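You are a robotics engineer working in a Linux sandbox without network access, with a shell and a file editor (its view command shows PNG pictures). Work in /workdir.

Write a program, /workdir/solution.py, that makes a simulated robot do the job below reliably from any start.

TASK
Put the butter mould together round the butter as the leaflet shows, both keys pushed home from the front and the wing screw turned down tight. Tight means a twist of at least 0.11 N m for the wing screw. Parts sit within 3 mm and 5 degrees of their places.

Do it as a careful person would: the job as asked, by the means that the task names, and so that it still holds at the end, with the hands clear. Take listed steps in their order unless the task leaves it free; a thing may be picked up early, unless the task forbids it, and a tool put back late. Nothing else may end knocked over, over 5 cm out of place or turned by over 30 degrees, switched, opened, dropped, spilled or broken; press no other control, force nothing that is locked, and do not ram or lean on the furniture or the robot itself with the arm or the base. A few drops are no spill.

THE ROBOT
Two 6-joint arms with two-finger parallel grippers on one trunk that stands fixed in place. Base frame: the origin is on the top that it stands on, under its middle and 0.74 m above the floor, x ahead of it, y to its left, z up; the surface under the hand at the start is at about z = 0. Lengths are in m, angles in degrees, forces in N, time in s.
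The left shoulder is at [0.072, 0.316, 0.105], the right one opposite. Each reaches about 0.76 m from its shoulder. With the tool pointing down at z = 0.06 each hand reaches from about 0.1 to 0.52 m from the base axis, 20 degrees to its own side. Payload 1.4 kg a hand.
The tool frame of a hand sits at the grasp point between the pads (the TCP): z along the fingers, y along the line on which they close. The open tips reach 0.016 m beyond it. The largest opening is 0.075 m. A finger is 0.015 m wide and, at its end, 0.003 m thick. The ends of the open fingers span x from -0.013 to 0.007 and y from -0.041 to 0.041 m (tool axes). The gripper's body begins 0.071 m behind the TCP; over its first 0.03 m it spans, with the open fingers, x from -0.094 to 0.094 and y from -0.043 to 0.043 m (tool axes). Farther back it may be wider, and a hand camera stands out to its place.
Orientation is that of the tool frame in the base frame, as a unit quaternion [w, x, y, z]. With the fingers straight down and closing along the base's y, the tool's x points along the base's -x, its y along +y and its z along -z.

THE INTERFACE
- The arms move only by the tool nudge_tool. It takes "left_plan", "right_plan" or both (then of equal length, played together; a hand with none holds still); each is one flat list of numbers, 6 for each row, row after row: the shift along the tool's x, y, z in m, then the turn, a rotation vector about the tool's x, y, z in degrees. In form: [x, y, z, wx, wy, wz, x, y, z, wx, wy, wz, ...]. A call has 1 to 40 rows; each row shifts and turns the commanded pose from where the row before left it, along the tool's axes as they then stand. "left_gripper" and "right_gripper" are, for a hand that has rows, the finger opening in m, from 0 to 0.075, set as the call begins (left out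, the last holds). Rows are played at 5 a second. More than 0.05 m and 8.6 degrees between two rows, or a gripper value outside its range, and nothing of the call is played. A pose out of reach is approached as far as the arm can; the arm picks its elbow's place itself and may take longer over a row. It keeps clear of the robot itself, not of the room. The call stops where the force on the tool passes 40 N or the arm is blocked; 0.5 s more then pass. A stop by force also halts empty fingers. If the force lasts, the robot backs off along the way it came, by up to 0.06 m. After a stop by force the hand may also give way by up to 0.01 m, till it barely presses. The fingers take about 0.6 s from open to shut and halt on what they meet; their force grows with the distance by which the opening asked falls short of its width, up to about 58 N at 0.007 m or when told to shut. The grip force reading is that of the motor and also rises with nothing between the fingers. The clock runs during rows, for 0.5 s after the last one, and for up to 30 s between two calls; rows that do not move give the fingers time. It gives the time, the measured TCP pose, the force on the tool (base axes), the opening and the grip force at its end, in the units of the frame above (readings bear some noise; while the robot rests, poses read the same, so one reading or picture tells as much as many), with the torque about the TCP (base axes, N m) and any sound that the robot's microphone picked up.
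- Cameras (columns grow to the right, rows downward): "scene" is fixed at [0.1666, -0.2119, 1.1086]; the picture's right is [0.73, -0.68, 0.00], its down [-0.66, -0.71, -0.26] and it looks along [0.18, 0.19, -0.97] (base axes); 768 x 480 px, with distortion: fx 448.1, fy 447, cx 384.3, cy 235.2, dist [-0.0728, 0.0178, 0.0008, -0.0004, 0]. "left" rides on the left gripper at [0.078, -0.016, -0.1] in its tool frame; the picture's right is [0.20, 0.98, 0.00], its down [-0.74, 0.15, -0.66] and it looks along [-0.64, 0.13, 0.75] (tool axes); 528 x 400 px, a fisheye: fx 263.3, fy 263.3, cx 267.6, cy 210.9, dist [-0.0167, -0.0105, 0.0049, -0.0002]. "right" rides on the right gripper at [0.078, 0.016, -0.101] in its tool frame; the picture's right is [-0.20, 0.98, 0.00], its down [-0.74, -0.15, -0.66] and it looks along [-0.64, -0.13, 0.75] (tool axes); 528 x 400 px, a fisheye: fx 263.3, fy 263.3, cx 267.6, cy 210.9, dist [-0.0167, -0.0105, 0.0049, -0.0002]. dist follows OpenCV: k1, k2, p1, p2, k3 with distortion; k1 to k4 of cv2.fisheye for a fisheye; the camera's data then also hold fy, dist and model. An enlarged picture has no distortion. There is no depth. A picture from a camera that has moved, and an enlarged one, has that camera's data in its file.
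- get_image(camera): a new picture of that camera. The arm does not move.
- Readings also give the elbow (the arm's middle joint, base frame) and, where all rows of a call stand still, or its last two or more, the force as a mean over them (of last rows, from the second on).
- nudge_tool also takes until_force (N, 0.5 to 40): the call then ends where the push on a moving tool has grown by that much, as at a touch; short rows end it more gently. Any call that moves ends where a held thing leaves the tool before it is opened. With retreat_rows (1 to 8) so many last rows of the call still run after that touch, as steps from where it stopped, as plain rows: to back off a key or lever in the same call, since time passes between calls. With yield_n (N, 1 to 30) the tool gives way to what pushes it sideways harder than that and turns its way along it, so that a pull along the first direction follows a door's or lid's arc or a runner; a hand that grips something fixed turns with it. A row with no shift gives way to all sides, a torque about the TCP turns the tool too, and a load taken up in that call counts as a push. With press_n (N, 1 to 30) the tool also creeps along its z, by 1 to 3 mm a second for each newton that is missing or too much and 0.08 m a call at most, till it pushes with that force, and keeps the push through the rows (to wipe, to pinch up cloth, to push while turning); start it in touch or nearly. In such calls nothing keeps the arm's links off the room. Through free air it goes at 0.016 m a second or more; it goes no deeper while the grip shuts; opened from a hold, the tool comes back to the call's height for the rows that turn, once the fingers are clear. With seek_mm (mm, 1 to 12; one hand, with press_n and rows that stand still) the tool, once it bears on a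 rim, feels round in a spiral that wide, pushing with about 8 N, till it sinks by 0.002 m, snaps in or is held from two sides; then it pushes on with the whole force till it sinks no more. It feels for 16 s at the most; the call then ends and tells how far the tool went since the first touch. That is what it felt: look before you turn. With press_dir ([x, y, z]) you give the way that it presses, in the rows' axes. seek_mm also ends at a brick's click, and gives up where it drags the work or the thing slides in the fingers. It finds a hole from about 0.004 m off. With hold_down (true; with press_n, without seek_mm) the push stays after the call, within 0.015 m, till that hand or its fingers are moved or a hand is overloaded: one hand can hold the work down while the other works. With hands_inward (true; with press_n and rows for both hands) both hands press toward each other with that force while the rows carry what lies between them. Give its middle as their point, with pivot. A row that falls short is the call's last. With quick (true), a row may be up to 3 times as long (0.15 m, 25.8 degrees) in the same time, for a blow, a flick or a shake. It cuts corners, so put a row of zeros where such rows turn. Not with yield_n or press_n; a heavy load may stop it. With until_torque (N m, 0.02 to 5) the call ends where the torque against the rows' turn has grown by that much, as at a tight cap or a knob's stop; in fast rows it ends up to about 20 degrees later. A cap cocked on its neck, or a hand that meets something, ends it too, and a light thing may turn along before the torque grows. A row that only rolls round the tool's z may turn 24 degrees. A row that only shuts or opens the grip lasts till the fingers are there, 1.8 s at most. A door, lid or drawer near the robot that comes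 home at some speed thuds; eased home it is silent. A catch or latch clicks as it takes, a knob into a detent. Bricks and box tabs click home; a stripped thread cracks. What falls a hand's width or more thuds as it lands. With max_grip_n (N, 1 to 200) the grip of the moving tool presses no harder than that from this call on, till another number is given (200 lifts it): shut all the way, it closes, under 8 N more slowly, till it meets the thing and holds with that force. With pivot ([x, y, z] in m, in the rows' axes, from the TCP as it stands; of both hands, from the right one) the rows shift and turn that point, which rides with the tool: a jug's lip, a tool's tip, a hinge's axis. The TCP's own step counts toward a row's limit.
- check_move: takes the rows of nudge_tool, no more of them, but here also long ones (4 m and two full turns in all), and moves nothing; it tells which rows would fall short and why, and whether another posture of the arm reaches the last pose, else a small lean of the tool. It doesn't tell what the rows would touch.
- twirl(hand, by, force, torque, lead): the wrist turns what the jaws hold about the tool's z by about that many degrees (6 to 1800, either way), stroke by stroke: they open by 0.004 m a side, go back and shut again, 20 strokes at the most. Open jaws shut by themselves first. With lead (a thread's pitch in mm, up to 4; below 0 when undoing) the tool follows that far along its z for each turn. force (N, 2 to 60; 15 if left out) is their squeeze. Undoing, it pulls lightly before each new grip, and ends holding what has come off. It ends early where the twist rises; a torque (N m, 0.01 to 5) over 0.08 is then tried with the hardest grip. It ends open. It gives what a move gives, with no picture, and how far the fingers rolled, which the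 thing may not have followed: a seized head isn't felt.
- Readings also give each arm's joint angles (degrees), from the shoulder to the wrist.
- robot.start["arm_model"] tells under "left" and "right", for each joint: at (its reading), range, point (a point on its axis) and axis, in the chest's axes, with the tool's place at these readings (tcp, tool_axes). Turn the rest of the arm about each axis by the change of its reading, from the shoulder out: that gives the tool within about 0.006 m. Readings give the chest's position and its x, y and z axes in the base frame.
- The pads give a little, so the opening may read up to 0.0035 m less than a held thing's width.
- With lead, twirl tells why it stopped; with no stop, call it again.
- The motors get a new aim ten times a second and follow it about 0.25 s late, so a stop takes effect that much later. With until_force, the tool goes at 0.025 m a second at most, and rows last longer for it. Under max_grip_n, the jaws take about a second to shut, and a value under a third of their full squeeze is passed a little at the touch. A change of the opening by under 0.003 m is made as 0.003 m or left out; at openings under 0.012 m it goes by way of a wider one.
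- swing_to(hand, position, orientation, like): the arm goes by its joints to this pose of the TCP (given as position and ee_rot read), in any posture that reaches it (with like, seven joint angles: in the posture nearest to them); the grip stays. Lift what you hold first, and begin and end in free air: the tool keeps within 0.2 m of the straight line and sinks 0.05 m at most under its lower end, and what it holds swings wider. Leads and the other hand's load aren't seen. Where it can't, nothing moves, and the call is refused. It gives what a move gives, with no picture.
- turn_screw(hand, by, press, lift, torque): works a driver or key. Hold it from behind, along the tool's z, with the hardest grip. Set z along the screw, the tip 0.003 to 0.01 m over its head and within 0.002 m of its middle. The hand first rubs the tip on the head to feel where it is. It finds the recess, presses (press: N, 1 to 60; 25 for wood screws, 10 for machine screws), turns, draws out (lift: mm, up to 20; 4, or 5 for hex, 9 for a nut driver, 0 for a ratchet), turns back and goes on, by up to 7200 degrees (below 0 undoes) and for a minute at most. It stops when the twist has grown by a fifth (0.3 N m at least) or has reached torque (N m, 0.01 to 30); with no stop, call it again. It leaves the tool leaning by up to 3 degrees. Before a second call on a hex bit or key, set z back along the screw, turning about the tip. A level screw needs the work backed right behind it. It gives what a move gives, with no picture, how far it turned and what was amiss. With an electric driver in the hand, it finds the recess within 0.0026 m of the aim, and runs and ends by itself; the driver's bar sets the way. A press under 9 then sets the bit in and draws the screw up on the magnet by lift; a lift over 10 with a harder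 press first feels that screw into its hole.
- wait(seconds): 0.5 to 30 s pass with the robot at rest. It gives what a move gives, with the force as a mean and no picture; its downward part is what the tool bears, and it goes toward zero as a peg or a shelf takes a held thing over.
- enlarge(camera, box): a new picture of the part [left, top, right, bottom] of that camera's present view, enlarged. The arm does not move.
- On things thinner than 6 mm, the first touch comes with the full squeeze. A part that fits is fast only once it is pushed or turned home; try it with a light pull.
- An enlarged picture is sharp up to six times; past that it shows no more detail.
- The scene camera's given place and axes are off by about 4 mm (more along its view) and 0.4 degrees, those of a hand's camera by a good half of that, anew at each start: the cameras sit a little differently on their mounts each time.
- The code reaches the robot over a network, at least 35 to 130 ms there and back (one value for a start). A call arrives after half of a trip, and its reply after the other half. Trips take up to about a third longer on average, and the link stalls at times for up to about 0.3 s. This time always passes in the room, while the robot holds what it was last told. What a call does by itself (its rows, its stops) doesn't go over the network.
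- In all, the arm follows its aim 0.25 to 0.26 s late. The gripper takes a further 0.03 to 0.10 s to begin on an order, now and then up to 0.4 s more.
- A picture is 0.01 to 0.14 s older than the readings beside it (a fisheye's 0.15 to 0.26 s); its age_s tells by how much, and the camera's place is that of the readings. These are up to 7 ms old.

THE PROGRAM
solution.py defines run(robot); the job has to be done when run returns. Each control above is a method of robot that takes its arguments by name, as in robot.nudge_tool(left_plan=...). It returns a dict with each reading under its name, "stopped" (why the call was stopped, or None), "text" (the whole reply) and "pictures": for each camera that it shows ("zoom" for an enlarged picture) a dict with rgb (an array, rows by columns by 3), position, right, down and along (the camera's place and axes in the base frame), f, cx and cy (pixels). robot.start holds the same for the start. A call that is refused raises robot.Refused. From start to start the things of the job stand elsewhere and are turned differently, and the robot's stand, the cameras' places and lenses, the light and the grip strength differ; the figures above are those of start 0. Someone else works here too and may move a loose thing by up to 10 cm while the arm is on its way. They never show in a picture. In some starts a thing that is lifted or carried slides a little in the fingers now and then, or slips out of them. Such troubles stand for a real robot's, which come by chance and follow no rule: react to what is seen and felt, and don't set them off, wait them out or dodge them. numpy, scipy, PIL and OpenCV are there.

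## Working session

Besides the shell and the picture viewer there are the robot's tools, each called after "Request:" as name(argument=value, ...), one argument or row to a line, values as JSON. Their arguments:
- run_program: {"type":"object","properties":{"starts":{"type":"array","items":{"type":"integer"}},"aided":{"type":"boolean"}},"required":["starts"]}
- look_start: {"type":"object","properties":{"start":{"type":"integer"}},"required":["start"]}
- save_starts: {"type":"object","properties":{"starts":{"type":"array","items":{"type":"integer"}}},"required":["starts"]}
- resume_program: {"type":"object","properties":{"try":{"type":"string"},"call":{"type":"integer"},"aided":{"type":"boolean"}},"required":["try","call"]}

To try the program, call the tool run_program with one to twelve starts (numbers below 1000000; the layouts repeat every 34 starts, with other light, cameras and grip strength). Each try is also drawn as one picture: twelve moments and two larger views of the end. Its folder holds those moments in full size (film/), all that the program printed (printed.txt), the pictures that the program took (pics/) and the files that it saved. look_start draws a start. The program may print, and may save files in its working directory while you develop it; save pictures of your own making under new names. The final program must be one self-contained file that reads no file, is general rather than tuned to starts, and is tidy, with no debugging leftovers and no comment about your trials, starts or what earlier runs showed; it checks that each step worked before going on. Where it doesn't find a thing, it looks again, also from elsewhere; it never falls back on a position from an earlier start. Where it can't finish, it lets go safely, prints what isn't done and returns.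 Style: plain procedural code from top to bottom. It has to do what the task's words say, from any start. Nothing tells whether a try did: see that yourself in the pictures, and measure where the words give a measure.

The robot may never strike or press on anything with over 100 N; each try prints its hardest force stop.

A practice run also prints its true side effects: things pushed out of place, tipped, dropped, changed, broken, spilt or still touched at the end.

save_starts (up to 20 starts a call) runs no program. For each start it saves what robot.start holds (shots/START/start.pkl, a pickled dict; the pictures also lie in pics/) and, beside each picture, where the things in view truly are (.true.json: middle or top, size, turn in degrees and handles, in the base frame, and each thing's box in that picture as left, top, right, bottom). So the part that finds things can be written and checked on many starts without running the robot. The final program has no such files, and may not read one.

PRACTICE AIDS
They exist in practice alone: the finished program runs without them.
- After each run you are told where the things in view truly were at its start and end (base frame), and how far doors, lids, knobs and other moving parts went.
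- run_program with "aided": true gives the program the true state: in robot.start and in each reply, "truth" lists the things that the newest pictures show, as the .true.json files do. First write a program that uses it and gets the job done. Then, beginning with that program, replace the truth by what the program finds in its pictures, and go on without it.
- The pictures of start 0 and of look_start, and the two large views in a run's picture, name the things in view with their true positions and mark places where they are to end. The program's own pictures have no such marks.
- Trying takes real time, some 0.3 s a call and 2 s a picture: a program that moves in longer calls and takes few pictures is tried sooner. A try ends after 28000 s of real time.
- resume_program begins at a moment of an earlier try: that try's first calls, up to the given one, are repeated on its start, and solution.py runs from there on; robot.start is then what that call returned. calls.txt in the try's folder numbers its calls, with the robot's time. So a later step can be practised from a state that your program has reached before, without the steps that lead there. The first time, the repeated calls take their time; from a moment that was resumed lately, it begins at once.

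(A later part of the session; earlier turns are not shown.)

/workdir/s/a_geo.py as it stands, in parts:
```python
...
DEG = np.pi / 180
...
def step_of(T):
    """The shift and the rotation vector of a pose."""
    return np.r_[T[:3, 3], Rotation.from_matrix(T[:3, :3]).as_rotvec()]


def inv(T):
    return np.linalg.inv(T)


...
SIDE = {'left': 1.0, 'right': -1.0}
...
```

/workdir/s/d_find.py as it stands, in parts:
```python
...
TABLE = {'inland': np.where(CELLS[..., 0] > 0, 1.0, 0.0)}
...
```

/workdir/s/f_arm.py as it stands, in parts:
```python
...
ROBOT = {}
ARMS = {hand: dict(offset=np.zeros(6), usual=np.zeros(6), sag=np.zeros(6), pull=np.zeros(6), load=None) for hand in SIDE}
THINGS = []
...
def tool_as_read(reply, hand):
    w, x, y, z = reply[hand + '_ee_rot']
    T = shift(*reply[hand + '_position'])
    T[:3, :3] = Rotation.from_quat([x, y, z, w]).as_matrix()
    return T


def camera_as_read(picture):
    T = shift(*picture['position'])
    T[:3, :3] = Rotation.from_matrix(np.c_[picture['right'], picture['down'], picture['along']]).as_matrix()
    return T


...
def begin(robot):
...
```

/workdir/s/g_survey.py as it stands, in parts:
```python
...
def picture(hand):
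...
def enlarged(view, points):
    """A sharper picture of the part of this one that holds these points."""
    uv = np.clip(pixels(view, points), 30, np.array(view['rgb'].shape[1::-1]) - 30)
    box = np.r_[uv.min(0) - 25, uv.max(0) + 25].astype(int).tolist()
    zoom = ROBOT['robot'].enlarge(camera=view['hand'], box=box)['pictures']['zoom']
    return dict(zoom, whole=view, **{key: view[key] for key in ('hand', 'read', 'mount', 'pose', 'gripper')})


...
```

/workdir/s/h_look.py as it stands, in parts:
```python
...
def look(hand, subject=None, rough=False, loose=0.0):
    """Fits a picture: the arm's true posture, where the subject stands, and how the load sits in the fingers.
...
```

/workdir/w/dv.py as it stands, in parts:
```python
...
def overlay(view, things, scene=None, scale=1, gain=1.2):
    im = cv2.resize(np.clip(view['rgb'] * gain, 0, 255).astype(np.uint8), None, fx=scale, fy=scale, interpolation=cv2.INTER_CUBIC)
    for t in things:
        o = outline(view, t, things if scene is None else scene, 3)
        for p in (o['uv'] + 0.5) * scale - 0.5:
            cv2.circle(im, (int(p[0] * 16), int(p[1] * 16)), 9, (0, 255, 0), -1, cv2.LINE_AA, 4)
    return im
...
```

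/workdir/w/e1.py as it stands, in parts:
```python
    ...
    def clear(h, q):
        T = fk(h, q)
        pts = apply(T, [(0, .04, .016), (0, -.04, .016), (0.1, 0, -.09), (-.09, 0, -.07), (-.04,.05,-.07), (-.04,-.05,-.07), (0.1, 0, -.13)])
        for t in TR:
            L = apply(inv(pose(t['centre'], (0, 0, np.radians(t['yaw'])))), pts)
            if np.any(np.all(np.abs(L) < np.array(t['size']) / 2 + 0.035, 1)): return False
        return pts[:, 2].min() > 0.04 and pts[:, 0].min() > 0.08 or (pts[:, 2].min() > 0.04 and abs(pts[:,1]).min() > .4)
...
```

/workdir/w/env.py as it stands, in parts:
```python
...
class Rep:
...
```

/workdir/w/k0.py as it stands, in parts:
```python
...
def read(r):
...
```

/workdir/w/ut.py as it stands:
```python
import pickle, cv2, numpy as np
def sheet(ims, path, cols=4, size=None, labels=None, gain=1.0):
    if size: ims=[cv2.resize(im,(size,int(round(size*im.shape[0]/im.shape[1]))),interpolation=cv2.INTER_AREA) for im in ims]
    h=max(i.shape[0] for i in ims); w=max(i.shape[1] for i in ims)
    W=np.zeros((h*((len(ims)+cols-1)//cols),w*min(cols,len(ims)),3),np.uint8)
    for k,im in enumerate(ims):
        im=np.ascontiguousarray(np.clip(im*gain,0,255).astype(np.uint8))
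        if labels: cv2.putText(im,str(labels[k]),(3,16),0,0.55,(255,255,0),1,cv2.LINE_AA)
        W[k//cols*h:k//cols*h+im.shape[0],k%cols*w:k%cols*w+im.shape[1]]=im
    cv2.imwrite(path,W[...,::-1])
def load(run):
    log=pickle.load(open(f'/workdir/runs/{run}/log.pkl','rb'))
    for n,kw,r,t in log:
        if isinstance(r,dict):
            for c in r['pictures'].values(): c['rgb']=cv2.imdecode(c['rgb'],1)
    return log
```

View /workdir/runs/011_start17/film.png

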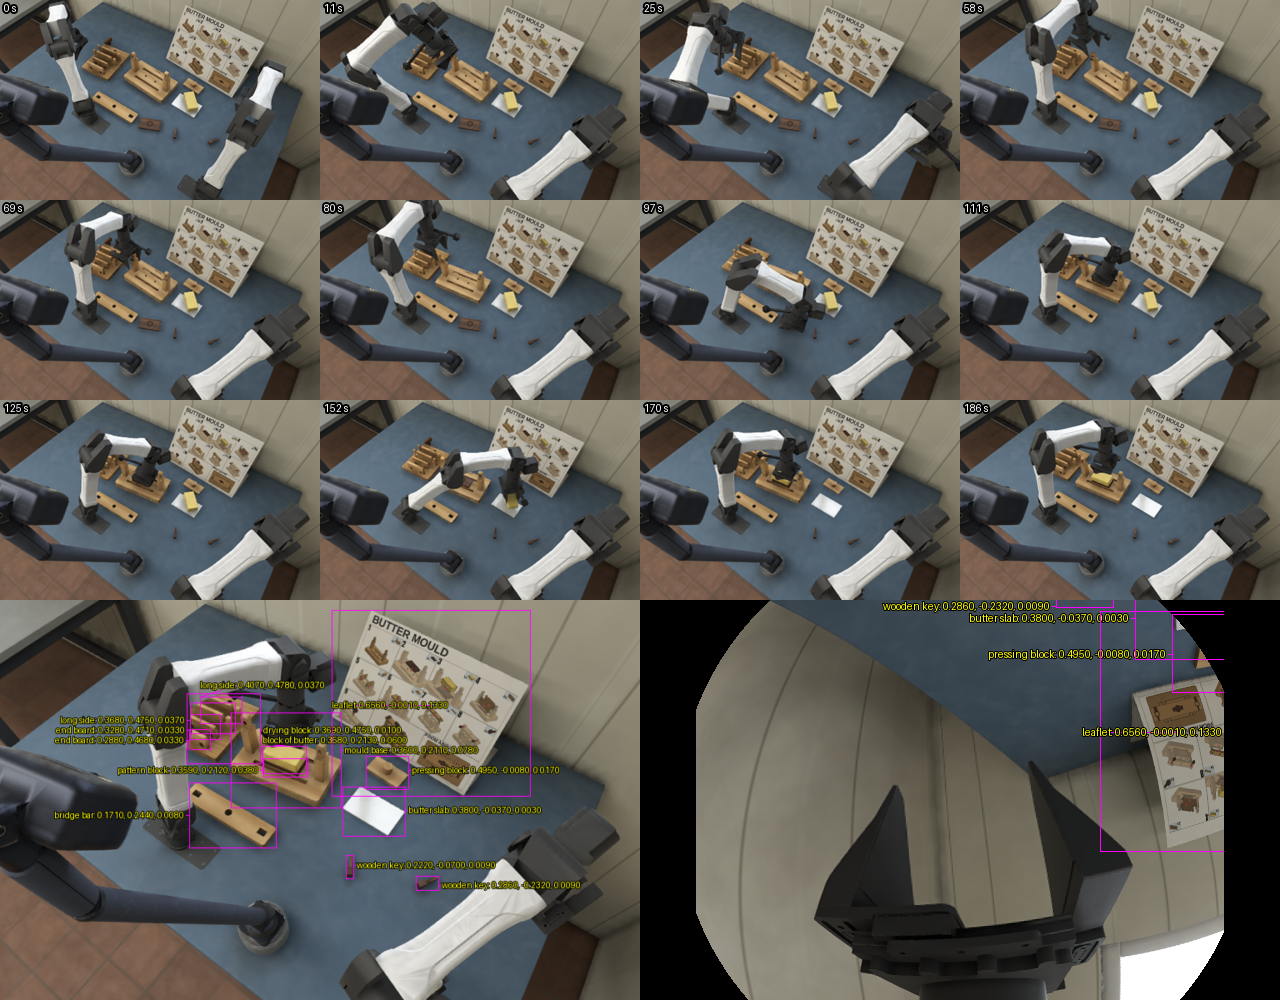

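```bash
cd /workdir; cat > w/t.py <<'E'
exec(open('/workdir/w/env.py').read())
for run in ('011_start17','011_start13'):
    log=load(run); R=Rep(log); begin(R)
    for h in SIDE:
        print(h,step_of(ARMS[h]['given_mount'])*np.r_[[1e3]*3,[1/DEG]*3])
        D=[step_of(inv(ARMS[h]['given_mount'])@inv(tool_as_read(a[2],h))@camera_as_read(b[2]['pictures'][h]))*np.r_[[1e3]*3,[1/DEG]*3] for a,b in zip(log,log[1:]) if a[0]=='nudge_tool' and b[0]=='get_image' and b[1]['camera']==h]
        print('  ',len(D),np.mean(D,0),np.std(D,0))
print({k:v for k,v in log[-2][2]['pictures']['right'].items() if k!='rgb'}); print({k:v for k,v in log[-1][2]['pictures']['zoom'].items() if k!='rgb'}); print(log[-3][2]['right_position'],log[-3][2]['right_ee_rot'])
print(R.start['arm_model']['right'])
E
python3 w/t.py
```

```text
left [  77.83  -16.07 -101.09  -34.52  -27.94   74.62]
   39 [ 0.18 -0.45  0.07  0.12 -0.1  -0.02] [0.6  0.34 0.26 0.07 0.05 0.07]
right [ 77.07  16.2  -98.95 -29.57 -36.2   96.74]
   4 [-0.13 -0.26 -0.31 -0.04 -0.05  0.08] [0.18 0.23 0.16 0.07 0.03 0.03]
left [  78.67  -16.61 -100.81  -34.49  -28.01   74.66]
   7 [ 0.16  0.37  0.03  0.09 -0.06  0.02] [0.48 0.45 0.24 0.04 0.06 0.06]
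right [  78.49   15.7  -100.    -29.58  -36.19   96.89]
   5 [ 0.59  0.14 -0.   -0.06 -0.04 -0.05] [0.53 0.27 0.21 0.08 0.07 0.04]
{'position': array([ 0.31, -0.24,  0.18]), 'right': array([0.01, 1.  , 0.02]), 'down': array([ 0.72, -0.02,  0.7 ]), 'along': array([ 0.7 ,  0.01, -0.72]), 'f': 263.3, 'cx': 267.6, 'cy': 210.9, 'fy': 263.3, 'dist': array([-0.02, -0.01,  0.  , -0.  ]), 'model': 'fisheye', 'age_s': 0.162}
{'position': array([ 0.31, -0.24,  0.18]), 'right': array([0.01, 1.  , 0.02]), 'down': array([ 0.72, -0.02,  0.7 ]), 'along': array([ 0.7 ,  0.01, -0.72]), 'f': 531.2, 'cx': 308.3, 'cy': 547.7, 'age_s': 0.183}
[0.3985, -0.2422, 0.082] [0.028, -0.099, 0.995, 0.008]
{'at': [0.51, 26.31, 0.0, 73.71, 81.51, 89.61, 0.72], 'range': [[-148.0, 173.0], [-88.0, 118.0], [0.0, 0.0], [2.0, 175.0], [-88.0, 88.0], [2.0, 178.0], [-118.0, 118.0]], 'point': [[0.06, -0.3, -0.0409], [0.08, -0.2998, 0.0], [0.08, -0.2998, 0.0], [0.197, -0.2988, 0.2367], [0.4487, -0.2965, 0.2532], [0.4862, -0.2962, 0.1782], [0.4458, -0.2963, 0.1439]], 'axis': [[0.0, 0.0, 1.0], [-0.0088, 1.0, 0.0], [0.0, 0.0, 0.0], [-0.0088, 1.0, 0.0], [-0.0088, 1.0, 0.0], [-0.9996, -0.0088, 0.0267], [-0.0267, 0.0066, -0.9996]], 'slides': [False, False, False, False, False, False, False], 'tcp': [0.3983, -0.2953, 0.0141], 'tool_axes': [[-0.9996, 0.0037, 0.0268], [0.0039, 1.0, 0.0065], [-0.0267, 0.0066, -0.9996]]}
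```

```bash
cd /workdir; cat >> w/env.py <<'E'
def replay(run):
    global LOG,STATES
    LOG=load(run); STATES,T=pickle.load(open(f'/workdir/runs/{run}/states.pkl','rb')); TABLE.update(T)
def restore(st):
    A,T=copy.deepcopy(st); THINGS[:]=T
    for h in SIDE: ARMS[h].clear(); ARMS[h].update(A[h])
import copy
def state_at(call): return [s for s in STATES if s[0]<=call][-1]
def feed_from(n):
    R=Rep(LOG); ROBOT['robot']=R; R.get_image=lambda camera:copy.deepcopy(LOG[n][2]); R.enlarge=lambda **k:copy.deepcopy(LOG[n+1][2])
def relook(call):
    n,before,k,hand,a,kw,after=state_at(call); restore(before); feed_from(n); subject=THINGS[k] if k is not None else None
    return look(hand,subject,*a,**kw),subject,hand
def shown(call,both=True):
    n,before,k,hand,a,kw,after=state_at(call); restore(after); feed_from(n); v=picture(hand); z=enlarged(v,np.zeros((1,3)))
    things=([THINGS[k]]+([THINGS[k]['on']] if 'on' in THINGS[k] else []) if k is not None else [])+([ARMS[hand]['load']] if ARMS[hand]['load'] else [])
    return [overlay(w,things,THINGS) for w in ([v,z] if both else [z])]
E
cat > w/show.py <<'E'
exec(open('/workdir/w/env.py').read())
replay(sys.argv[1]); both=sys.argv[2]=='b'; ims=[]; lab=[]
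for c in sys.argv[3:]: x=shown(int(c),both); ims+=x; lab+=[c]*len(x)
sheet(ims,'/workdir/w/a.png',min(len(ims),3 if len(ims) in(3,5,6,9) else 2 if len(ims)<5 else 4),None if len(ims)<7 else 396,lab)
E
python3 w/show.py 011_start17 z 107 113 138 141 146 83
```

```text
(no output)
```

View /workdir/w/a.png

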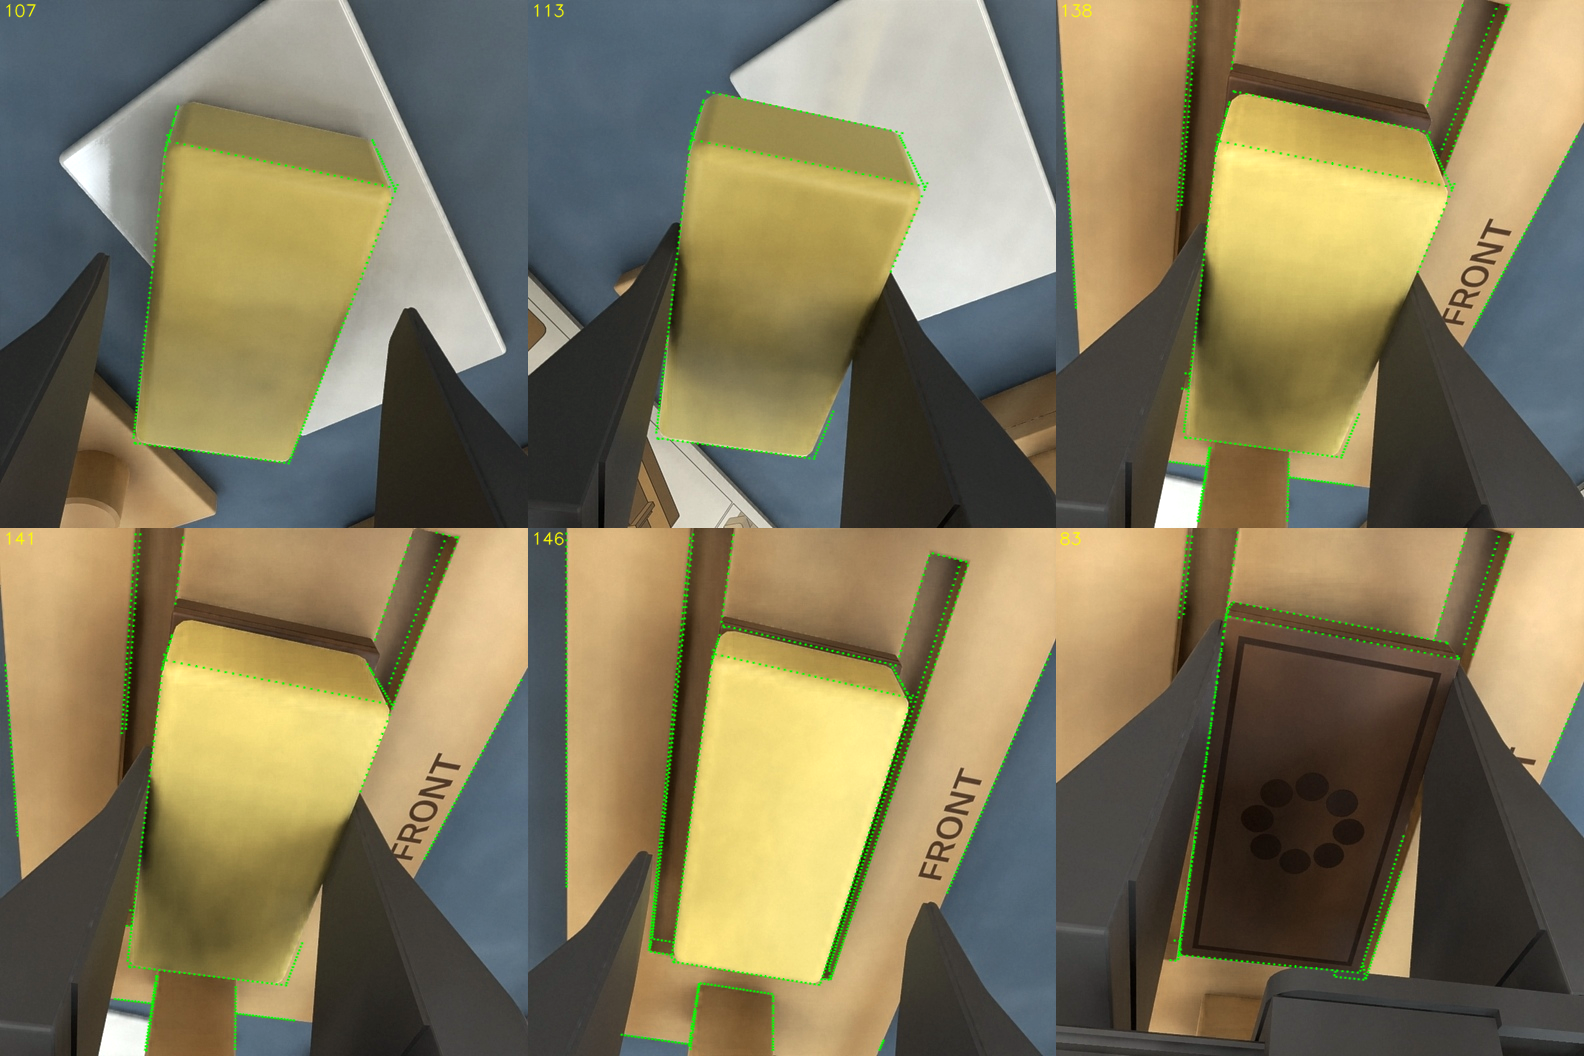

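```bash
cd /workdir; ls; wc -l s/*.py; cat mk; cat s/a_geo.py s/b_shapes.py s/c_vision.py
```

```text
__pycache__
mk
pics
runs
s
shots
solution.py
start0
w
  129 s/a_geo.py
  142 s/b_shapes.py
  210 s/c_vision.py
  128 s/d_find.py
  131 s/e_clear.py
  198 s/f_arm.py
  131 s/g_survey.py
   58 s/h_look.py
  191 s/i_plan.py
  205 s/j_moves.py
   11 s/y_run.py
   81 s/z_log.py
 1615 total
#!/bin/sh
cd /workdir; cat s/[a-y]_*.py > solution.py; [ "$1" = final ] || cat s/z_log.py >> solution.py; python3 -m pyflakes solution.py 2>/dev/null; python3 -m py_compile solution.py
import cv2
import numpy as np
from scipy.optimize import least_squares
from scipy.sparse import coo_matrix
from scipy.sparse.csgraph import dijkstra
from scipy.spatial.transform import Rotation

DEG = np.pi / 180
MM = 0.001


# ---------------------------------------------------------------- poses (4 x 4 matrices, or stacks of them)

def shift(x=0.0, y=0.0, z=0.0):
    T = np.zeros(np.broadcast(x, y, z).shape + (4, 4)) + np.eye(4)
    T[..., 0, 3], T[..., 1, 3], T[..., 2, 3] = x, y, z
    return T


def turn(axis, angle):
    i, j = {'x': (1, 2), 'y': (2, 0), 'z': (0, 1)}[axis]
    c, s = np.cos(angle), np.sin(angle)
    T = np.zeros(np.shape(angle) + (4, 4)) + np.eye(4)
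    T[..., i, i], T[..., i, j], T[..., j, i], T[..., j, j] = c, -s, s, c
    return T


def flat(x, y, yaw):
    return shift(x, y) @ turn('z', yaw)


def skew(v):
    return np.array([[0, -v[2], v[1]], [v[2], 0, -v[0]], [-v[1], v[0], 0]])


def screw_motion(twist):
    """The pose that a twist (three shifts, three turns) leads to."""
    angle, W = max(norm(twist[3:]), 1e-6), skew(twist[3:])
    a, b, c = np.sin(angle) / angle, (1 - np.cos(angle)) / angle**2, (angle - np.sin(angle)) / angle**3
    T = shift(*(np.eye(3) + b * W + c * W @ W) @ twist[:3])
    T[:3, :3] += a * W + b * W @ W
    return T


def step_of(T):
    """The shift and the rotation vector of a pose."""
    return np.r_[T[:3, 3], Rotation.from_matrix(T[:3, :3]).as_rotvec()]


def inv(T):
    return np.linalg.inv(T)


def apply(T, points):
    return points @ np.swapaxes(T[..., :3, :3], -1, -2) + (T[..., None, :3, 3] if T.ndim > 2 else T[:3, 3])


def norm(v):
    return np.linalg.norm(v, axis=-1)


def unit(v):
    return np.asarray(v, float) / (norm(v)[..., None] + 1e-12)


def yaw_of(T):
    return np.arctan2(T[..., 1, 0], T[..., 0, 0])


def wrap(angle):
    return (angle + np.pi) % (2 * np.pi) - np.pi


def grid(*axes):
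    return [a.ravel() for a in np.meshgrid(*axes, indexing='ij')]


# ---------------------------------------------------------------- the arms' kinematics

SIDE = {'left': 1.0, 'right': -1.0}
OTHER = {'left': 'right', 'right': 'left'}
ROOT = {hand: np.array([0.06, 0.3 * side, 0.105]) for hand, side in SIDE.items()}
LOW = np.array([-140, -86, -86, -88, -88, -118]) * DEG
HIGH = np.array([140, 116, 85, 88, 88, 118]) * DEG
FLANGE = shift(0.1663, 0, -0.044) @ turn('y', np.pi / 2)


def links(hand, q):
    """The frames of the six joints and, last, of the tool."""
    q = np.moveaxis(q, -1, 0)
    frames = [shift(*ROOT[hand]) @ turn('z', q[0])]
    for step, axis, angle in (((0.02, 0, 0), 'y', q[1]), ((0, 0, 0.264), 'y', q[2]), ((0.245, 0, 0.06), 'y', q[3]),
                              ((0.074, 0, 0), 'z', -q[4]), ((0, 0, 0), 'x', q[5])):
        frames.append(frames[-1] @ shift(*step) @ turn(axis, angle))
    return frames + [frames[-1] @ FLANGE]


def forward(hand, q):
    return links(hand, q)[-1]


def joints_for(hand, T):
    """The joint angles for a pose of the tool, not minding their ranges; nan where it is too far."""
    x, y, z = T[..., :3, 0], T[..., :3, 1], T[..., :3, 2]
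    wrist = T[..., :3, 3] - 0.1663 * z - 0.044 * x - ROOT[hand]
    q1 = np.arctan2(wrist[..., 1], wrist[..., 0])
    c, s = np.cos(q1), np.sin(q1)
    pitch = np.arctan2(-z[..., 2], z[..., 0] * c + z[..., 1] * s)
    q5 = np.arcsin(np.clip(z[..., 0] * s - z[..., 1] * c, -1, 1))
    up = np.stack([c * np.sin(pitch), s * np.sin(pitch), np.cos(pitch)], -1)
    q6 = np.arctan2((y * up).sum(-1), -(x * up).sum(-1))
    out, high = norm(wrist[..., :2]) - 0.02 - 0.074 * np.cos(pitch), wrist[..., 2] + 0.074 * np.sin(pitch)
    a, b, d = 0.264, np.hypot(0.245, 0.06), np.hypot(out, high)
    d = np.where((d > 0.1) & (d < a + b - 0.004), d, np.nan)
    q2 = np.arctan2(out, high) - np.arccos((a * a + d * d - b * b) / (2 * a * d))
    q3 = np.arccos((d * d - a * a - b * b) / (2 * a * b)) - np.arctan2(0.245, 0.06)
    return np.stack([q1, q2, q3, pitch - q2 - q3, q5, q6], -1)


def leeway(q):
    """How far the joints are from the nearest end of their ranges."""
    return np.nan_to_num(np.minimum(q - LOW, HIGH - q).min(-1), nan=-1.0)


def joint_twists(hand, q):
    """The twist of each joint in the base frame, as columns."""
    frames = links(hand, q)[:6]
    axes = np.array([sign * F[:3, k] for F, k, sign in zip(frames, (2, 1, 1, 1, 2, 0), (1, 1, 1, 1, -1, 1))])
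    return np.c_[np.cross([F[:3, 3] for F in frames], axes), axes].T


# ---------------------------------------------------------------- the things' shapes, made of prisms (sizes in mm)

PRISM_AXES = {'z': np.eye(3), 'y': np.array([[1, 0, 0], [0, 0, -1], [0, 1, 0.0]]), 'x': np.array([[0, 0, 1], [1, 0, 0], [0, 1, 0.0]])}


def rect(width, height, radius=0.0, at=(0, 0)):
    points = []
    for quarter, (i, j) in enumerate(((1, 1), (-1, 1), (-1, -1), (1, -1))):
        for a in (quarter + (np.linspace(0, 1, 5) if radius else np.zeros(1))) * np.pi / 2:
            points.append((i * (width / 2 - radius) + radius * np.cos(a), j * (height / 2 - radius) + radius * np.sin(a)))
    return np.add(points, at)


def disc(radius, at=(0, 0), corners=24):
    a = np.arange(corners) * 2 * np.pi / corners
    return radius * np.c_[np.cos(a), np.sin(a)] + at


def mirrored(half):
    return np.vstack([half, np.array(half)[::-1] * (-1, 1)])


def prism(outline, low, high, axis='z', holes=(), bevel=0.0):
    loops = [np.array(outline) * MM] + [np.array(hole)[::-1] * MM for hole in holes]
    a, R = np.vstack(loops), PRISM_AXES[axis]
    corners = np.vstack([np.c_[loops[0], np.full(len(loops[0]), z * MM)] for z in (low, high)]) @ R.T
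    return dict(R=R, loops=loops, a=a, b=np.vstack([np.roll(loop, -1, 0) for loop in loops]), bevel=bevel * MM,
                low=np.append(a.min(0), low * MM), high=np.append(a.max(0), high * MM), corners=corners)


def in_outline(pr, xy):
    a, b, y = pr['a'], pr['b'], xy[:, 1:2]
    crossing = a[:, 0] + (y - a[:, 1]) * (b[:, 0] - a[:, 0]) / (b[:, 1] - a[:, 1] + 1e-15)
    return (((a[:, 1] > y) != (b[:, 1] > y)) & (xy[:, :1] < crossing)).sum(1) % 2 == 1


def inside(prisms, points):
    hit = np.zeros(len(points), bool)
    for pr in prisms:
        local = points @ pr['R']
        i = np.flatnonzero(np.all((local > pr['low']) & (local < pr['high']), 1) & ~hit)
        hit[i] = in_outline(pr, local[i, :2])
    return hit


def hidden(prisms, points, eye):
    """Whether the prisms block the sight from each point to the eye."""
    hit = np.zeros(len(points), bool)
    for pr in prisms:
        local, ray = points @ pr['R'], (eye - points) @ pr['R'] + 1e-12
        t0, t1 = (pr['low'] - local) / ray, (pr['high'] - local) / ray
        near, far = np.maximum(np.minimum(t0, t1).max(1), 0), np.minimum(np.maximum(t0, t1).min(1), 1)
        i = np.flatnonzero((near < far) & ~hit)
        if len(i):
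            p, v = local[i, :2] + ray[i, :2] * near[i, None], ray[i, :2] * (far - near)[i, None]
            e, w = pr['b'] - pr['a'], pr['a'] - p[:, None]
            det = v[:, :1] * e[:, 1] - v[:, 1:] * e[:, 0] + 1e-18
            s, u = (w[..., 0] * e[:, 1] - w[..., 1] * e[:, 0]) / det, (w[..., 0] * v[:, 1:] - w[..., 1] * v[:, :1]) / det
            hit[i] = ((s > 0) & (s < 1) & (u >= 0) & (u <= 1)).any(1) | in_outline(pr, p + v / 2)
    return hit


def edge_samples(prisms, spacing):
    """Points along the body's edges, with their direction and the normals of the two faces that meet there."""
    rows, up = [], np.array([0, 0, 1.0])
    for pr in prisms:
        low, high = up * pr['low'][2], up * pr['high'][2]
        for k, loop in enumerate(pr['loops']):
            corners = np.c_[loop, np.zeros(len(loop))]
            normals = unit(np.cross(np.roll(corners, -1, 0) - corners, up))
            bevel = 0 if k else pr['bevel']
            for a, b, n, before in zip(corners, np.roll(corners, -1, 0), normals, np.roll(normals, 1, 0)):
                for p, q, n1, n2, r in ((a + low, b + low, n, -up, bevel), (a + high, b + high, n, up, bevel),
                                        (a + low, a + high, before, n, bevel * (np.cross(before, n)[2] > 0))):
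                    count = max(1, int(norm(q - p) / spacing))
                    along = p + (q - p) * (np.arange(count)[:, None] + 0.5) / count
                    rest = np.r_[pr['R'] @ unit(q - p), pr['R'] @ n1, pr['R'] @ n2, r, n1 @ n2 > 0.86]
                    rows.append(np.c_[along @ pr['R'].T, np.tile(rest, (count, 1))])
    E = np.vstack(rows)
    round_edge = [E[:, 6:9] * np.cos(a) + np.cross(E[:, 3:6], E[:, 6:9]) * np.sin(a) for a in (np.arange(16) + 0.5) * np.pi / 8]
    solid = np.array([inside(prisms, E[:, :3] + 0.3 * MM * r) for r in round_edge])
    filled, outward = solid.sum(0), unit(-sum(r * s[:, None] for r, s in zip(round_edge, solid)))
    keep = (filled < 15) & ((filled != 8) | (E[:, 13] > 0))
    E, filled = E[keep], filled[keep]
    return dict(points=E[:, :3], along=E[:, 3:6], n1=E[:, 6:9], n2=E[:, 9:12], bevel=E[:, 12] * (filled <= 8), smooth=E[:, 13] > 0, outward=outward[keep])


def shape(colour, prisms, spacing=1.5 * MM):
    corners = np.vstack([pr['corners'] for pr in prisms])
    low, high = corners.min(0), corners.max(0)
    body = np.random.default_rng(0).uniform(low + MM, high - MM, (1500, 3))
    return dict(edge_samples(prisms, spacing), colour=colour, prisms=prisms, corners=corners, low=low, high=high, body=body[inside(prisms, body)][:48])


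def base_prisms():
    grooves = [rect(151.3, 11.16, at=(0, y)) for y in (-32.03, 32.03)]
    prisms = [prism(rect(250, 140, 8.3), 0, 23.3, bevel=3.3), prism(rect(250, 140, 8.3), 23.3, 31.9, holes=grooves)]
    for side in (-1, 1):
        tenon = mirrored([(10, 115.9), (10, 153.1), (7.8, 156.5)]) + (100 * side, 0)
        prisms += [prism(rect(23.9, 31.7, at=(100 * side, 0)), 31.9, 115.9, bevel=0.7),
                   prism(tenon, -6.95, 6.95, 'y', [rect(8.4, 11.5, at=(100 * side, 137.65))], 0.7),
                   prism(disc(3.9, (30 * side, 0), 16), 31.9, 37.5), prism(disc(2.4, (30 * side, 0), 16), 37.5, 39.4)]
    return prisms


def board_prism(kind, y=0.0, z=0.0):
    half = {'side': [(75, 0), (75, 64), (62.6, 64), (60.8, 60.8), (60.8, 35.5), (49.3, 35.5), (49.3, 60.8), (47.5, 64)],
            'end': [(24.6, 0), (26.4, 3.2), (26.4, 28.75), (37.7, 28.75), (37.7, 3.2), (39.5, 0), (52, 0), (52, 56)]}[kind]
    return prism(mirrored(half) + (0, z), -5 - y, 5 - y, 'y', bevel=0.55)


RACK_SLOTS = (('end', -81.4, 107.2), ('end', -41.4, 107.2), ('side', -1.3, 153.4), ('side', 38.7, 153.4))
RACK = [prism(rect(180, 207, 6.1), 0, 5, bevel=1.5),
        prism(rect(180, 207, 6.1), 5, 18.9, holes=[rect(length, 12.65, at=(0, y)) for _, y, length in RACK_SLOTS], bevel=0.2)]
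SHAPES = {
    'base': shape('wood', base_prisms()),
    'bar': shape('wood', [prism(rect(248, 54, 6.5), 0, 16, holes=[rect(21.25, 15.17, at=(x, 0)) for x in (-100, 100)] + [disc(8.6)], bevel=0.5)]),
    'side': shape('wood', [board_prism('side')]),
    'end': shape('wood', [board_prism('end')]),
    'key': shape('walnut', [prism(rect(14, 20, at=(0, -16.5)), 0, 18, bevel=2.4), prism(mirrored([(3.45, -6.5), (3.45, 18.5), (1.85, 26.5)]), 0, 9, bevel=0.5)], MM),
    'press': shape('wood', [prism(rect(98, 52), 0, 10.1, bevel=1), prism(disc(12.9), 10.1, 34, bevel=1)]),
    'pattern': shape('walnut', [prism(rect(98, 52), 0, 12, bevel=1)]),
    'butter': shape('butter', [prism(rect(95, 50), 0, 32, bevel=3.6)]),
    'screw': shape('walnut', [prism(rect(50, 24, 7.2, (0, 42)), -7, 7, 'y', bevel=1.6), prism(disc(13), 21.7, 30), prism(disc(7.6), 0, 21.7)], MM),
    'slab': shape('white', [prism(rect(130, 80), 0, 5, bevel=1)]),
    'rack': shape('wood', RACK),
    'full rack': shape('wood', RACK + [board_prism(kind, y, 5) for kind, y, _ in RACK_SLOTS]),
    'leaflet': shape('white', [prism([(-96.5, 0), (-85, 0), (53, 263), (50, 265)], -210, 210, 'x')], 5 * MM),
}


def gripper_prisms(gap):
    """The fingers and the gripper's body in the tool frame, a little large: they hide things from the hand's camera."""
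    half = gap / MM / 2 - 1
    prisms = [prism(rect(104, 24, at=(-43, -78)), -46, 46, 'y')]
    for side in (-1, 1):
        wedge = np.array([(half, 18), (half, -70), (half + 27, -70), (half + 27, -48), (half + 9, 0), (half + 6, 18)]) * (side, 1)
        prisms += [prism(wedge[::side], -5, 9, 'x'),
                   prism([(7, 18), (-5, 18), (-16, 2), (-52, -35), (-96, -51), (-96, -70), (16, -70), (16, -50)], *sorted((side * half, side * (half + 7))), 'y')]
    return prisms


# ---------------------------------------------------------------- pictures: lens, colours, edges

COLOURS = {  # log red/green, log green/blue and log brightness, each against the table's: mean and spread
    'table': ((0.0, 0.0, -0.1), (0.07, 0.07, 0.45)),
    'wood': ((0.42, 0.52, 0.25), (0.10, 0.11, 0.40)),
    'walnut': ((0.46, 0.38, -0.50), (0.12, 0.11, 0.30)),
    'butter': ((0.29, 0.70, 0.60), (0.07, 0.11, 0.25)),
    'white': ((0.20, 0.20, 0.55), (0.07, 0.08, 0.25)),
    'robot': ((0.19, 0.17, -0.75), (0.07, 0.07, 0.35)),
}


def lens(view, X):
    """The pixels of points in the camera's frame."""
    if view.get('model') == 'fisheye':
        r = np.hypot(X[..., 0], X[..., 1]) + 1e-9
        angle = np.minimum(np.arctan2(r, X[..., 2]), 1.4)
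        scale = angle * np.polyval(np.r_[view['dist'][::-1], 1], angle * angle) / r
        x, y = scale * X[..., 0], scale * X[..., 1]
    else:
        z = np.maximum(X[..., 2], MM)
        x, y = X[..., 0] / z, X[..., 1] / z
        if 'dist' in view:
            k1, k2, p1, p2, k3 = view['dist']
            r2 = np.minimum(x * x + y * y, 2.0)
            scale = 1 + r2 * (k1 + r2 * (k2 + r2 * k3))
            x, y = x * scale + 2 * p1 * x * y + p2 * (r2 + 2 * x * x), y * scale + p1 * (r2 + 2 * y * y) + 2 * p2 * x * y
    return np.stack([view['f'] * x + view['cx'] - 0.5, view.get('fy', view['f']) * y + view['cy'] - 0.5], -1)


def pixels(view, points):
    return lens(view, apply(inv(view['pose']), points))


def in_picture(view, uv, border=4):
    height, width = view['rgb'].shape[:2]
    ok = (uv[..., 0] > border) & (uv[..., 0] < width - 1 - border) & (uv[..., 1] > border) & (uv[..., 1] < height - 1 - border)
    return ok & (norm(uv - (view['cx'], view['cy'])) < 275 - border) if view.get('model') == 'fisheye' else ok


def lookup(image, uv):
    """The picture's values at these pixels, zero outside it."""
    u, v = (uv[..., 0] + 0.5).astype(int), (uv[..., 1] + 0.5).astype(int)
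    height, width = image.shape[:2]
    return image[np.clip(v, 0, height - 1), np.clip(u, 0, width - 1)] * ((u >= 0) & (u < width) & (v >= 0) & (v < height))


def tone(view):
    if 'tone' not in view:
        view['tone'] = cv2.GaussianBlur(np.log(view['rgb'].astype(np.float32) + 14), (0, 0), 0.8)
    return view['tone']


def colours(view):
    """For each material, how likely each pixel shows it."""
    if 'colours' not in view:
        wide = tone(view.get('whole', view))[::3, ::3].reshape(-1, 3)
        bluish = wide[(wide[:, 2] - wide[:, 0] > 0.15) & (wide[:, 1] > 3.8)]
        red, green, blue = cv2.split(tone(view) - (np.median(bluish, 0) if len(bluish) > 300 else np.float32([4.4, 4.6, 4.8])))
        features = red - green, green - blue, green
        cost = np.array([sum(((f - m) / s)**2 for f, m, s in zip(features, *model)) for model in COLOURS.values()])
        likely = (1 + cost / 4)**-3.5
        view['colours'] = dict(zip(COLOURS, likely / likely.sum(0)))
    return view['colours']


def edge_maps(view, blur):
    """For twelve directions, how near each pixel is to an edge across that direction."""
    if blur not in view:
        smooth = cv2.GaussianBlur(tone(view), (0, 0), 1.0)
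        gx, gy = cv2.Sobel(smooth, cv2.CV_32F, 1, 0) / 4, cv2.Sobel(smooth, cv2.CV_32F, 0, 1) / 4
        xx, xy, yy = (cv2.transform(g, np.ones((1, 3))) for g in (gx * gx, gx * gy, gy * gy))
        power, angle = (xx + yy) / (xx + yy + 0.06**2), np.arctan2(2 * xy, xx - yy)
        reach = cv2.getStructuringElement(cv2.MORPH_ELLIPSE, (blur, blur))
        maps = [cv2.dilate(np.uint8(255 * power * np.exp(4 * np.cos(angle - k * np.pi / 6) - 4)), reach) for k in range(12)]
        view[blur] = np.array([cv2.GaussianBlur(m, (0, 0), 0.5 + blur / 3) for m in maps])
    return view[blur]


def edge_support(view, uv, normals, blur):
    maps = edge_maps(view, blur)
    k = np.round(np.arctan2(normals[:, 1], normals[:, 0]) * 12 / np.pi).astype(int) % 12
    u, v = (uv[..., 0] + 0.5).astype(int), (uv[..., 1] + 0.5).astype(int)
    return maps[k, np.clip(v, 0, maps.shape[1] - 1), np.clip(u, 0, maps.shape[2] - 1)] / 255


def edges_across(view, uv, normals, reach):
    """The places and strengths of the four strongest edges along each normal."""
    s = np.arange(-reach - 2, reach + 3, dtype=np.float32)
    profile = 0
    for aside in (-2, 0, 2):
        xy = np.float32(uv[:, None] + normals[:, None] * s[:, None] + aside * (normals[:, ::-1] * (1, -1))[:, None])
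        profile = profile + cv2.remap(tone(view), xy[..., 0], xy[..., 1], cv2.INTER_LINEAR, borderMode=cv2.BORDER_REPLICATE) / 3
    slope = norm(profile[:, 2:] - profile[:, :-2])
    a, b, c = slope[:, :-2], slope[:, 1:-1], slope[:, 2:]
    peaks, places = np.where((b >= a) & (b > c), b, 0), s[2:-2] + 0.5 * (a - c) / np.minimum(a - 2 * b + c, -1e-6)
    best = np.argsort(-peaks, 1)[:, :4]
    return np.take_along_axis(places, best, 1), np.take_along_axis(peaks, best, 1)


# ---------------------------------------------------------------- fitting the shapes to pictures

def covers(view, scene):
    """All that can hide something in this picture, as prisms with their pose."""
    found = [(SHAPES[thing['kind']]['prisms'], thing['pose']) for thing in scene]
    return found + ([(view['gripper'], view['pose'] @ inv(view['mount']))] if 'gripper' in view else [])


def in_sight(view, points, scene):
    free = in_picture(view, pixels(view, points))
    for prisms, T in covers(view, scene):
        if free.any():
            back = inv(T)
            free[free] = ~hidden(prisms, apply(back, points[free]), apply(back, view['pose'][:3, 3]))
    return free


def outline(view, thing, scene, spacing):
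    """The thing's edges as the picture should show them: pixels, normals, and how a twist moves them."""
    body, T, C = SHAPES[thing['kind']], thing['pose'], view['pose']
    to_eye = apply(inv(T), C[:3, 3]) - body['points']
    rim = ((body['n1'] * to_eye).sum(1) > 0) != ((body['n2'] * to_eye).sum(1) > 0)
    middle, across = body['n1'] + body['n2'], np.cross(body['along'], to_eye)
    facing = unit(np.where(rim[:, None], across * np.sign((across * middle).sum(1))[:, None], middle))
    points = apply(T, body['points'] + body['bevel'][:, None] * (facing - middle / (1 + (body['n1'] * body['n2']).sum(1))[:, None]))
    uv = pixels(view, points)
    tangent = pixels(view, points + 1.5 * MM * body['along'] @ T[:3, :3].T) - uv
    spaced = np.diff(np.floor(np.cumsum(np.minimum(norm(tangent) / spacing, 1))), prepend=0) > 0
    i = np.flatnonzero(spaced & (rim | ~body['smooth']) & in_picture(view, uv))
    i = i[in_sight(view, apply(T, body['points'][i] + 0.2 * MM * body['outward'][i]), scene)]
    points, uv = points[i], uv[i]
    slope = np.stack([pixels(view, points + 1e-5 * e) - uv for e in np.eye(3)], -1) / 1e-5
    return dict(view=view, thing=thing, uv=uv, normals=unit(tangent[i, ::-1] * (-1, 1)), scale=view['f'] / norm(points - C[:3, 3]),
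                motion=np.concatenate([slope, np.cross(points[:, None], slope)], -1))


def freedom(T, shifts, turns):
    """Twists, as columns, for shifts (mm) along and turns (degrees) about the axes of T."""
    spread = np.r_[np.multiply(shifts, MM), np.multiply(turns, DEG)]
    R = T[:3, :3]
    return (np.block([[R, skew(T[:3, 3]) @ R], [np.zeros((3, 3)), R]]) * spread)[:, spread > 0]


def sliding(thing, shifts, turns):
    return freedom(shift(*thing['pose'][:3, 3]), (shifts, shifts, 0), (0, 0, turns))


def together(items, twists):
    return [(item, twists) for item in items]


def fit(views, fitted, scene, doubts, blurs=(), tolerances=(3, 1.5, 0.8, 0.5)):
    """Moves cameras and things till the edges of the fitted things match the pictures.

    Each doubt is a list of (view or thing, twists of one standard deviation), moved by the same unknowns. With blurs a
    random search comes first. Each fitted thing gets a 'match'; the unknowns are returned, doubt by doubt."""
    ends = np.cumsum([doubt[0][1].shape[1] for doubt in doubts])
    items = {id(item): item for item in views + fitted + [item for doubt in doubts for item, _ in doubt]}
    moves = {key: np.zeros((6, ends[-1])) for key in items}
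    for doubt, end in zip(doubts, ends):
        for item, twists in doubt:
            moves[id(item)][:, end - twists.shape[1]:end] += twists
    x = np.zeros(ends[-1])
    for tolerance in ([None] if blurs else []) + list(tolerances):
        terms = [outline(view, thing, scene, 5 if tolerance else 9) for view in views for thing in fitted]
        terms = [term for term in terms if len(term['uv']) > 3]
        for term in terms:
            term['slope'] = term['motion'] @ (moves[id(term['thing'])] - moves[id(term['view'])])
        step = refining_step(terms, x, tolerance) if tolerance or not terms else searching_step(terms, len(x), blurs)
        x += step
        for key, item in items.items():
            item['pose'] = screw_motion(moves[key] @ step) @ item['pose']
    for thing in fitted:
        weights = np.concatenate([term['weight'] for term in terms if term['thing'] is thing] + [np.zeros(5)])
        thing['match'], thing['edges'] = weights.mean(), len(weights) - 5
    return np.split(x, ends[:-1])


def searching_step(terms, unknowns, blurs):
    rng = np.random.default_rng(0)
    slopes = np.concatenate([term['slope'].reshape(-1, unknowns) for term in terms])
    strength, directions = np.linalg.eigh(slopes.T @ slopes / len(slopes))
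    tries = rng.normal(size=(900, unknowns)) * (np.arange(900) > 0)[:, None]
    for blur in blurs:
        score = sum(edge_support(t['view'], t['uv'] + np.moveaxis(t['slope'] @ tries.T, 2, 0), t['normals'], blur).sum(1) for t in terms)
        best = tries[np.argsort(0.004 * (tries**2).sum(1) - score / (len(slopes) / 2))[:30]]
        jitter = np.minimum(0.5, 0.25 * blur / np.sqrt(np.abs(strength) + 1e-9))
        tries = np.repeat(best, 30, 0) + (rng.normal(size=tries.shape) * jitter) @ directions.T
        tries[::30] = best
    return best[0]


def refining_step(terms, x, tolerance):
    for term in terms:
        term['places'], term['powers'] = edges_across(term['view'], term['uv'], term['normals'], int(3 * tolerance + 3))
        term['rate'] = np.einsum('ni,nip->np', term['normals'], term['slope'])
    step = np.zeros(len(x))
    for _ in range(6):
        H, g = np.eye(len(x)), -(x + step)
        for term in terms:
            spread = np.hypot(tolerance, 0.15 * MM * term['scale'])
            misses = term['places'] - (term['rate'] @ step)[:, None]
            good = term['powers']**2 / (term['powers']**2 + 0.06**2) * np.exp(-0.5 * (misses / (1.5 * spread[:, None]))**2)
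            term['weight'] = good.max(1)
            weighted = term['rate'].T * term['weight'] / (3 * spread)**2
            H, g = H + weighted @ term['rate'], g + weighted @ misses[np.arange(len(good)), good.argmax(1)]
        step = step + np.linalg.solve(H, g)
    return step
```

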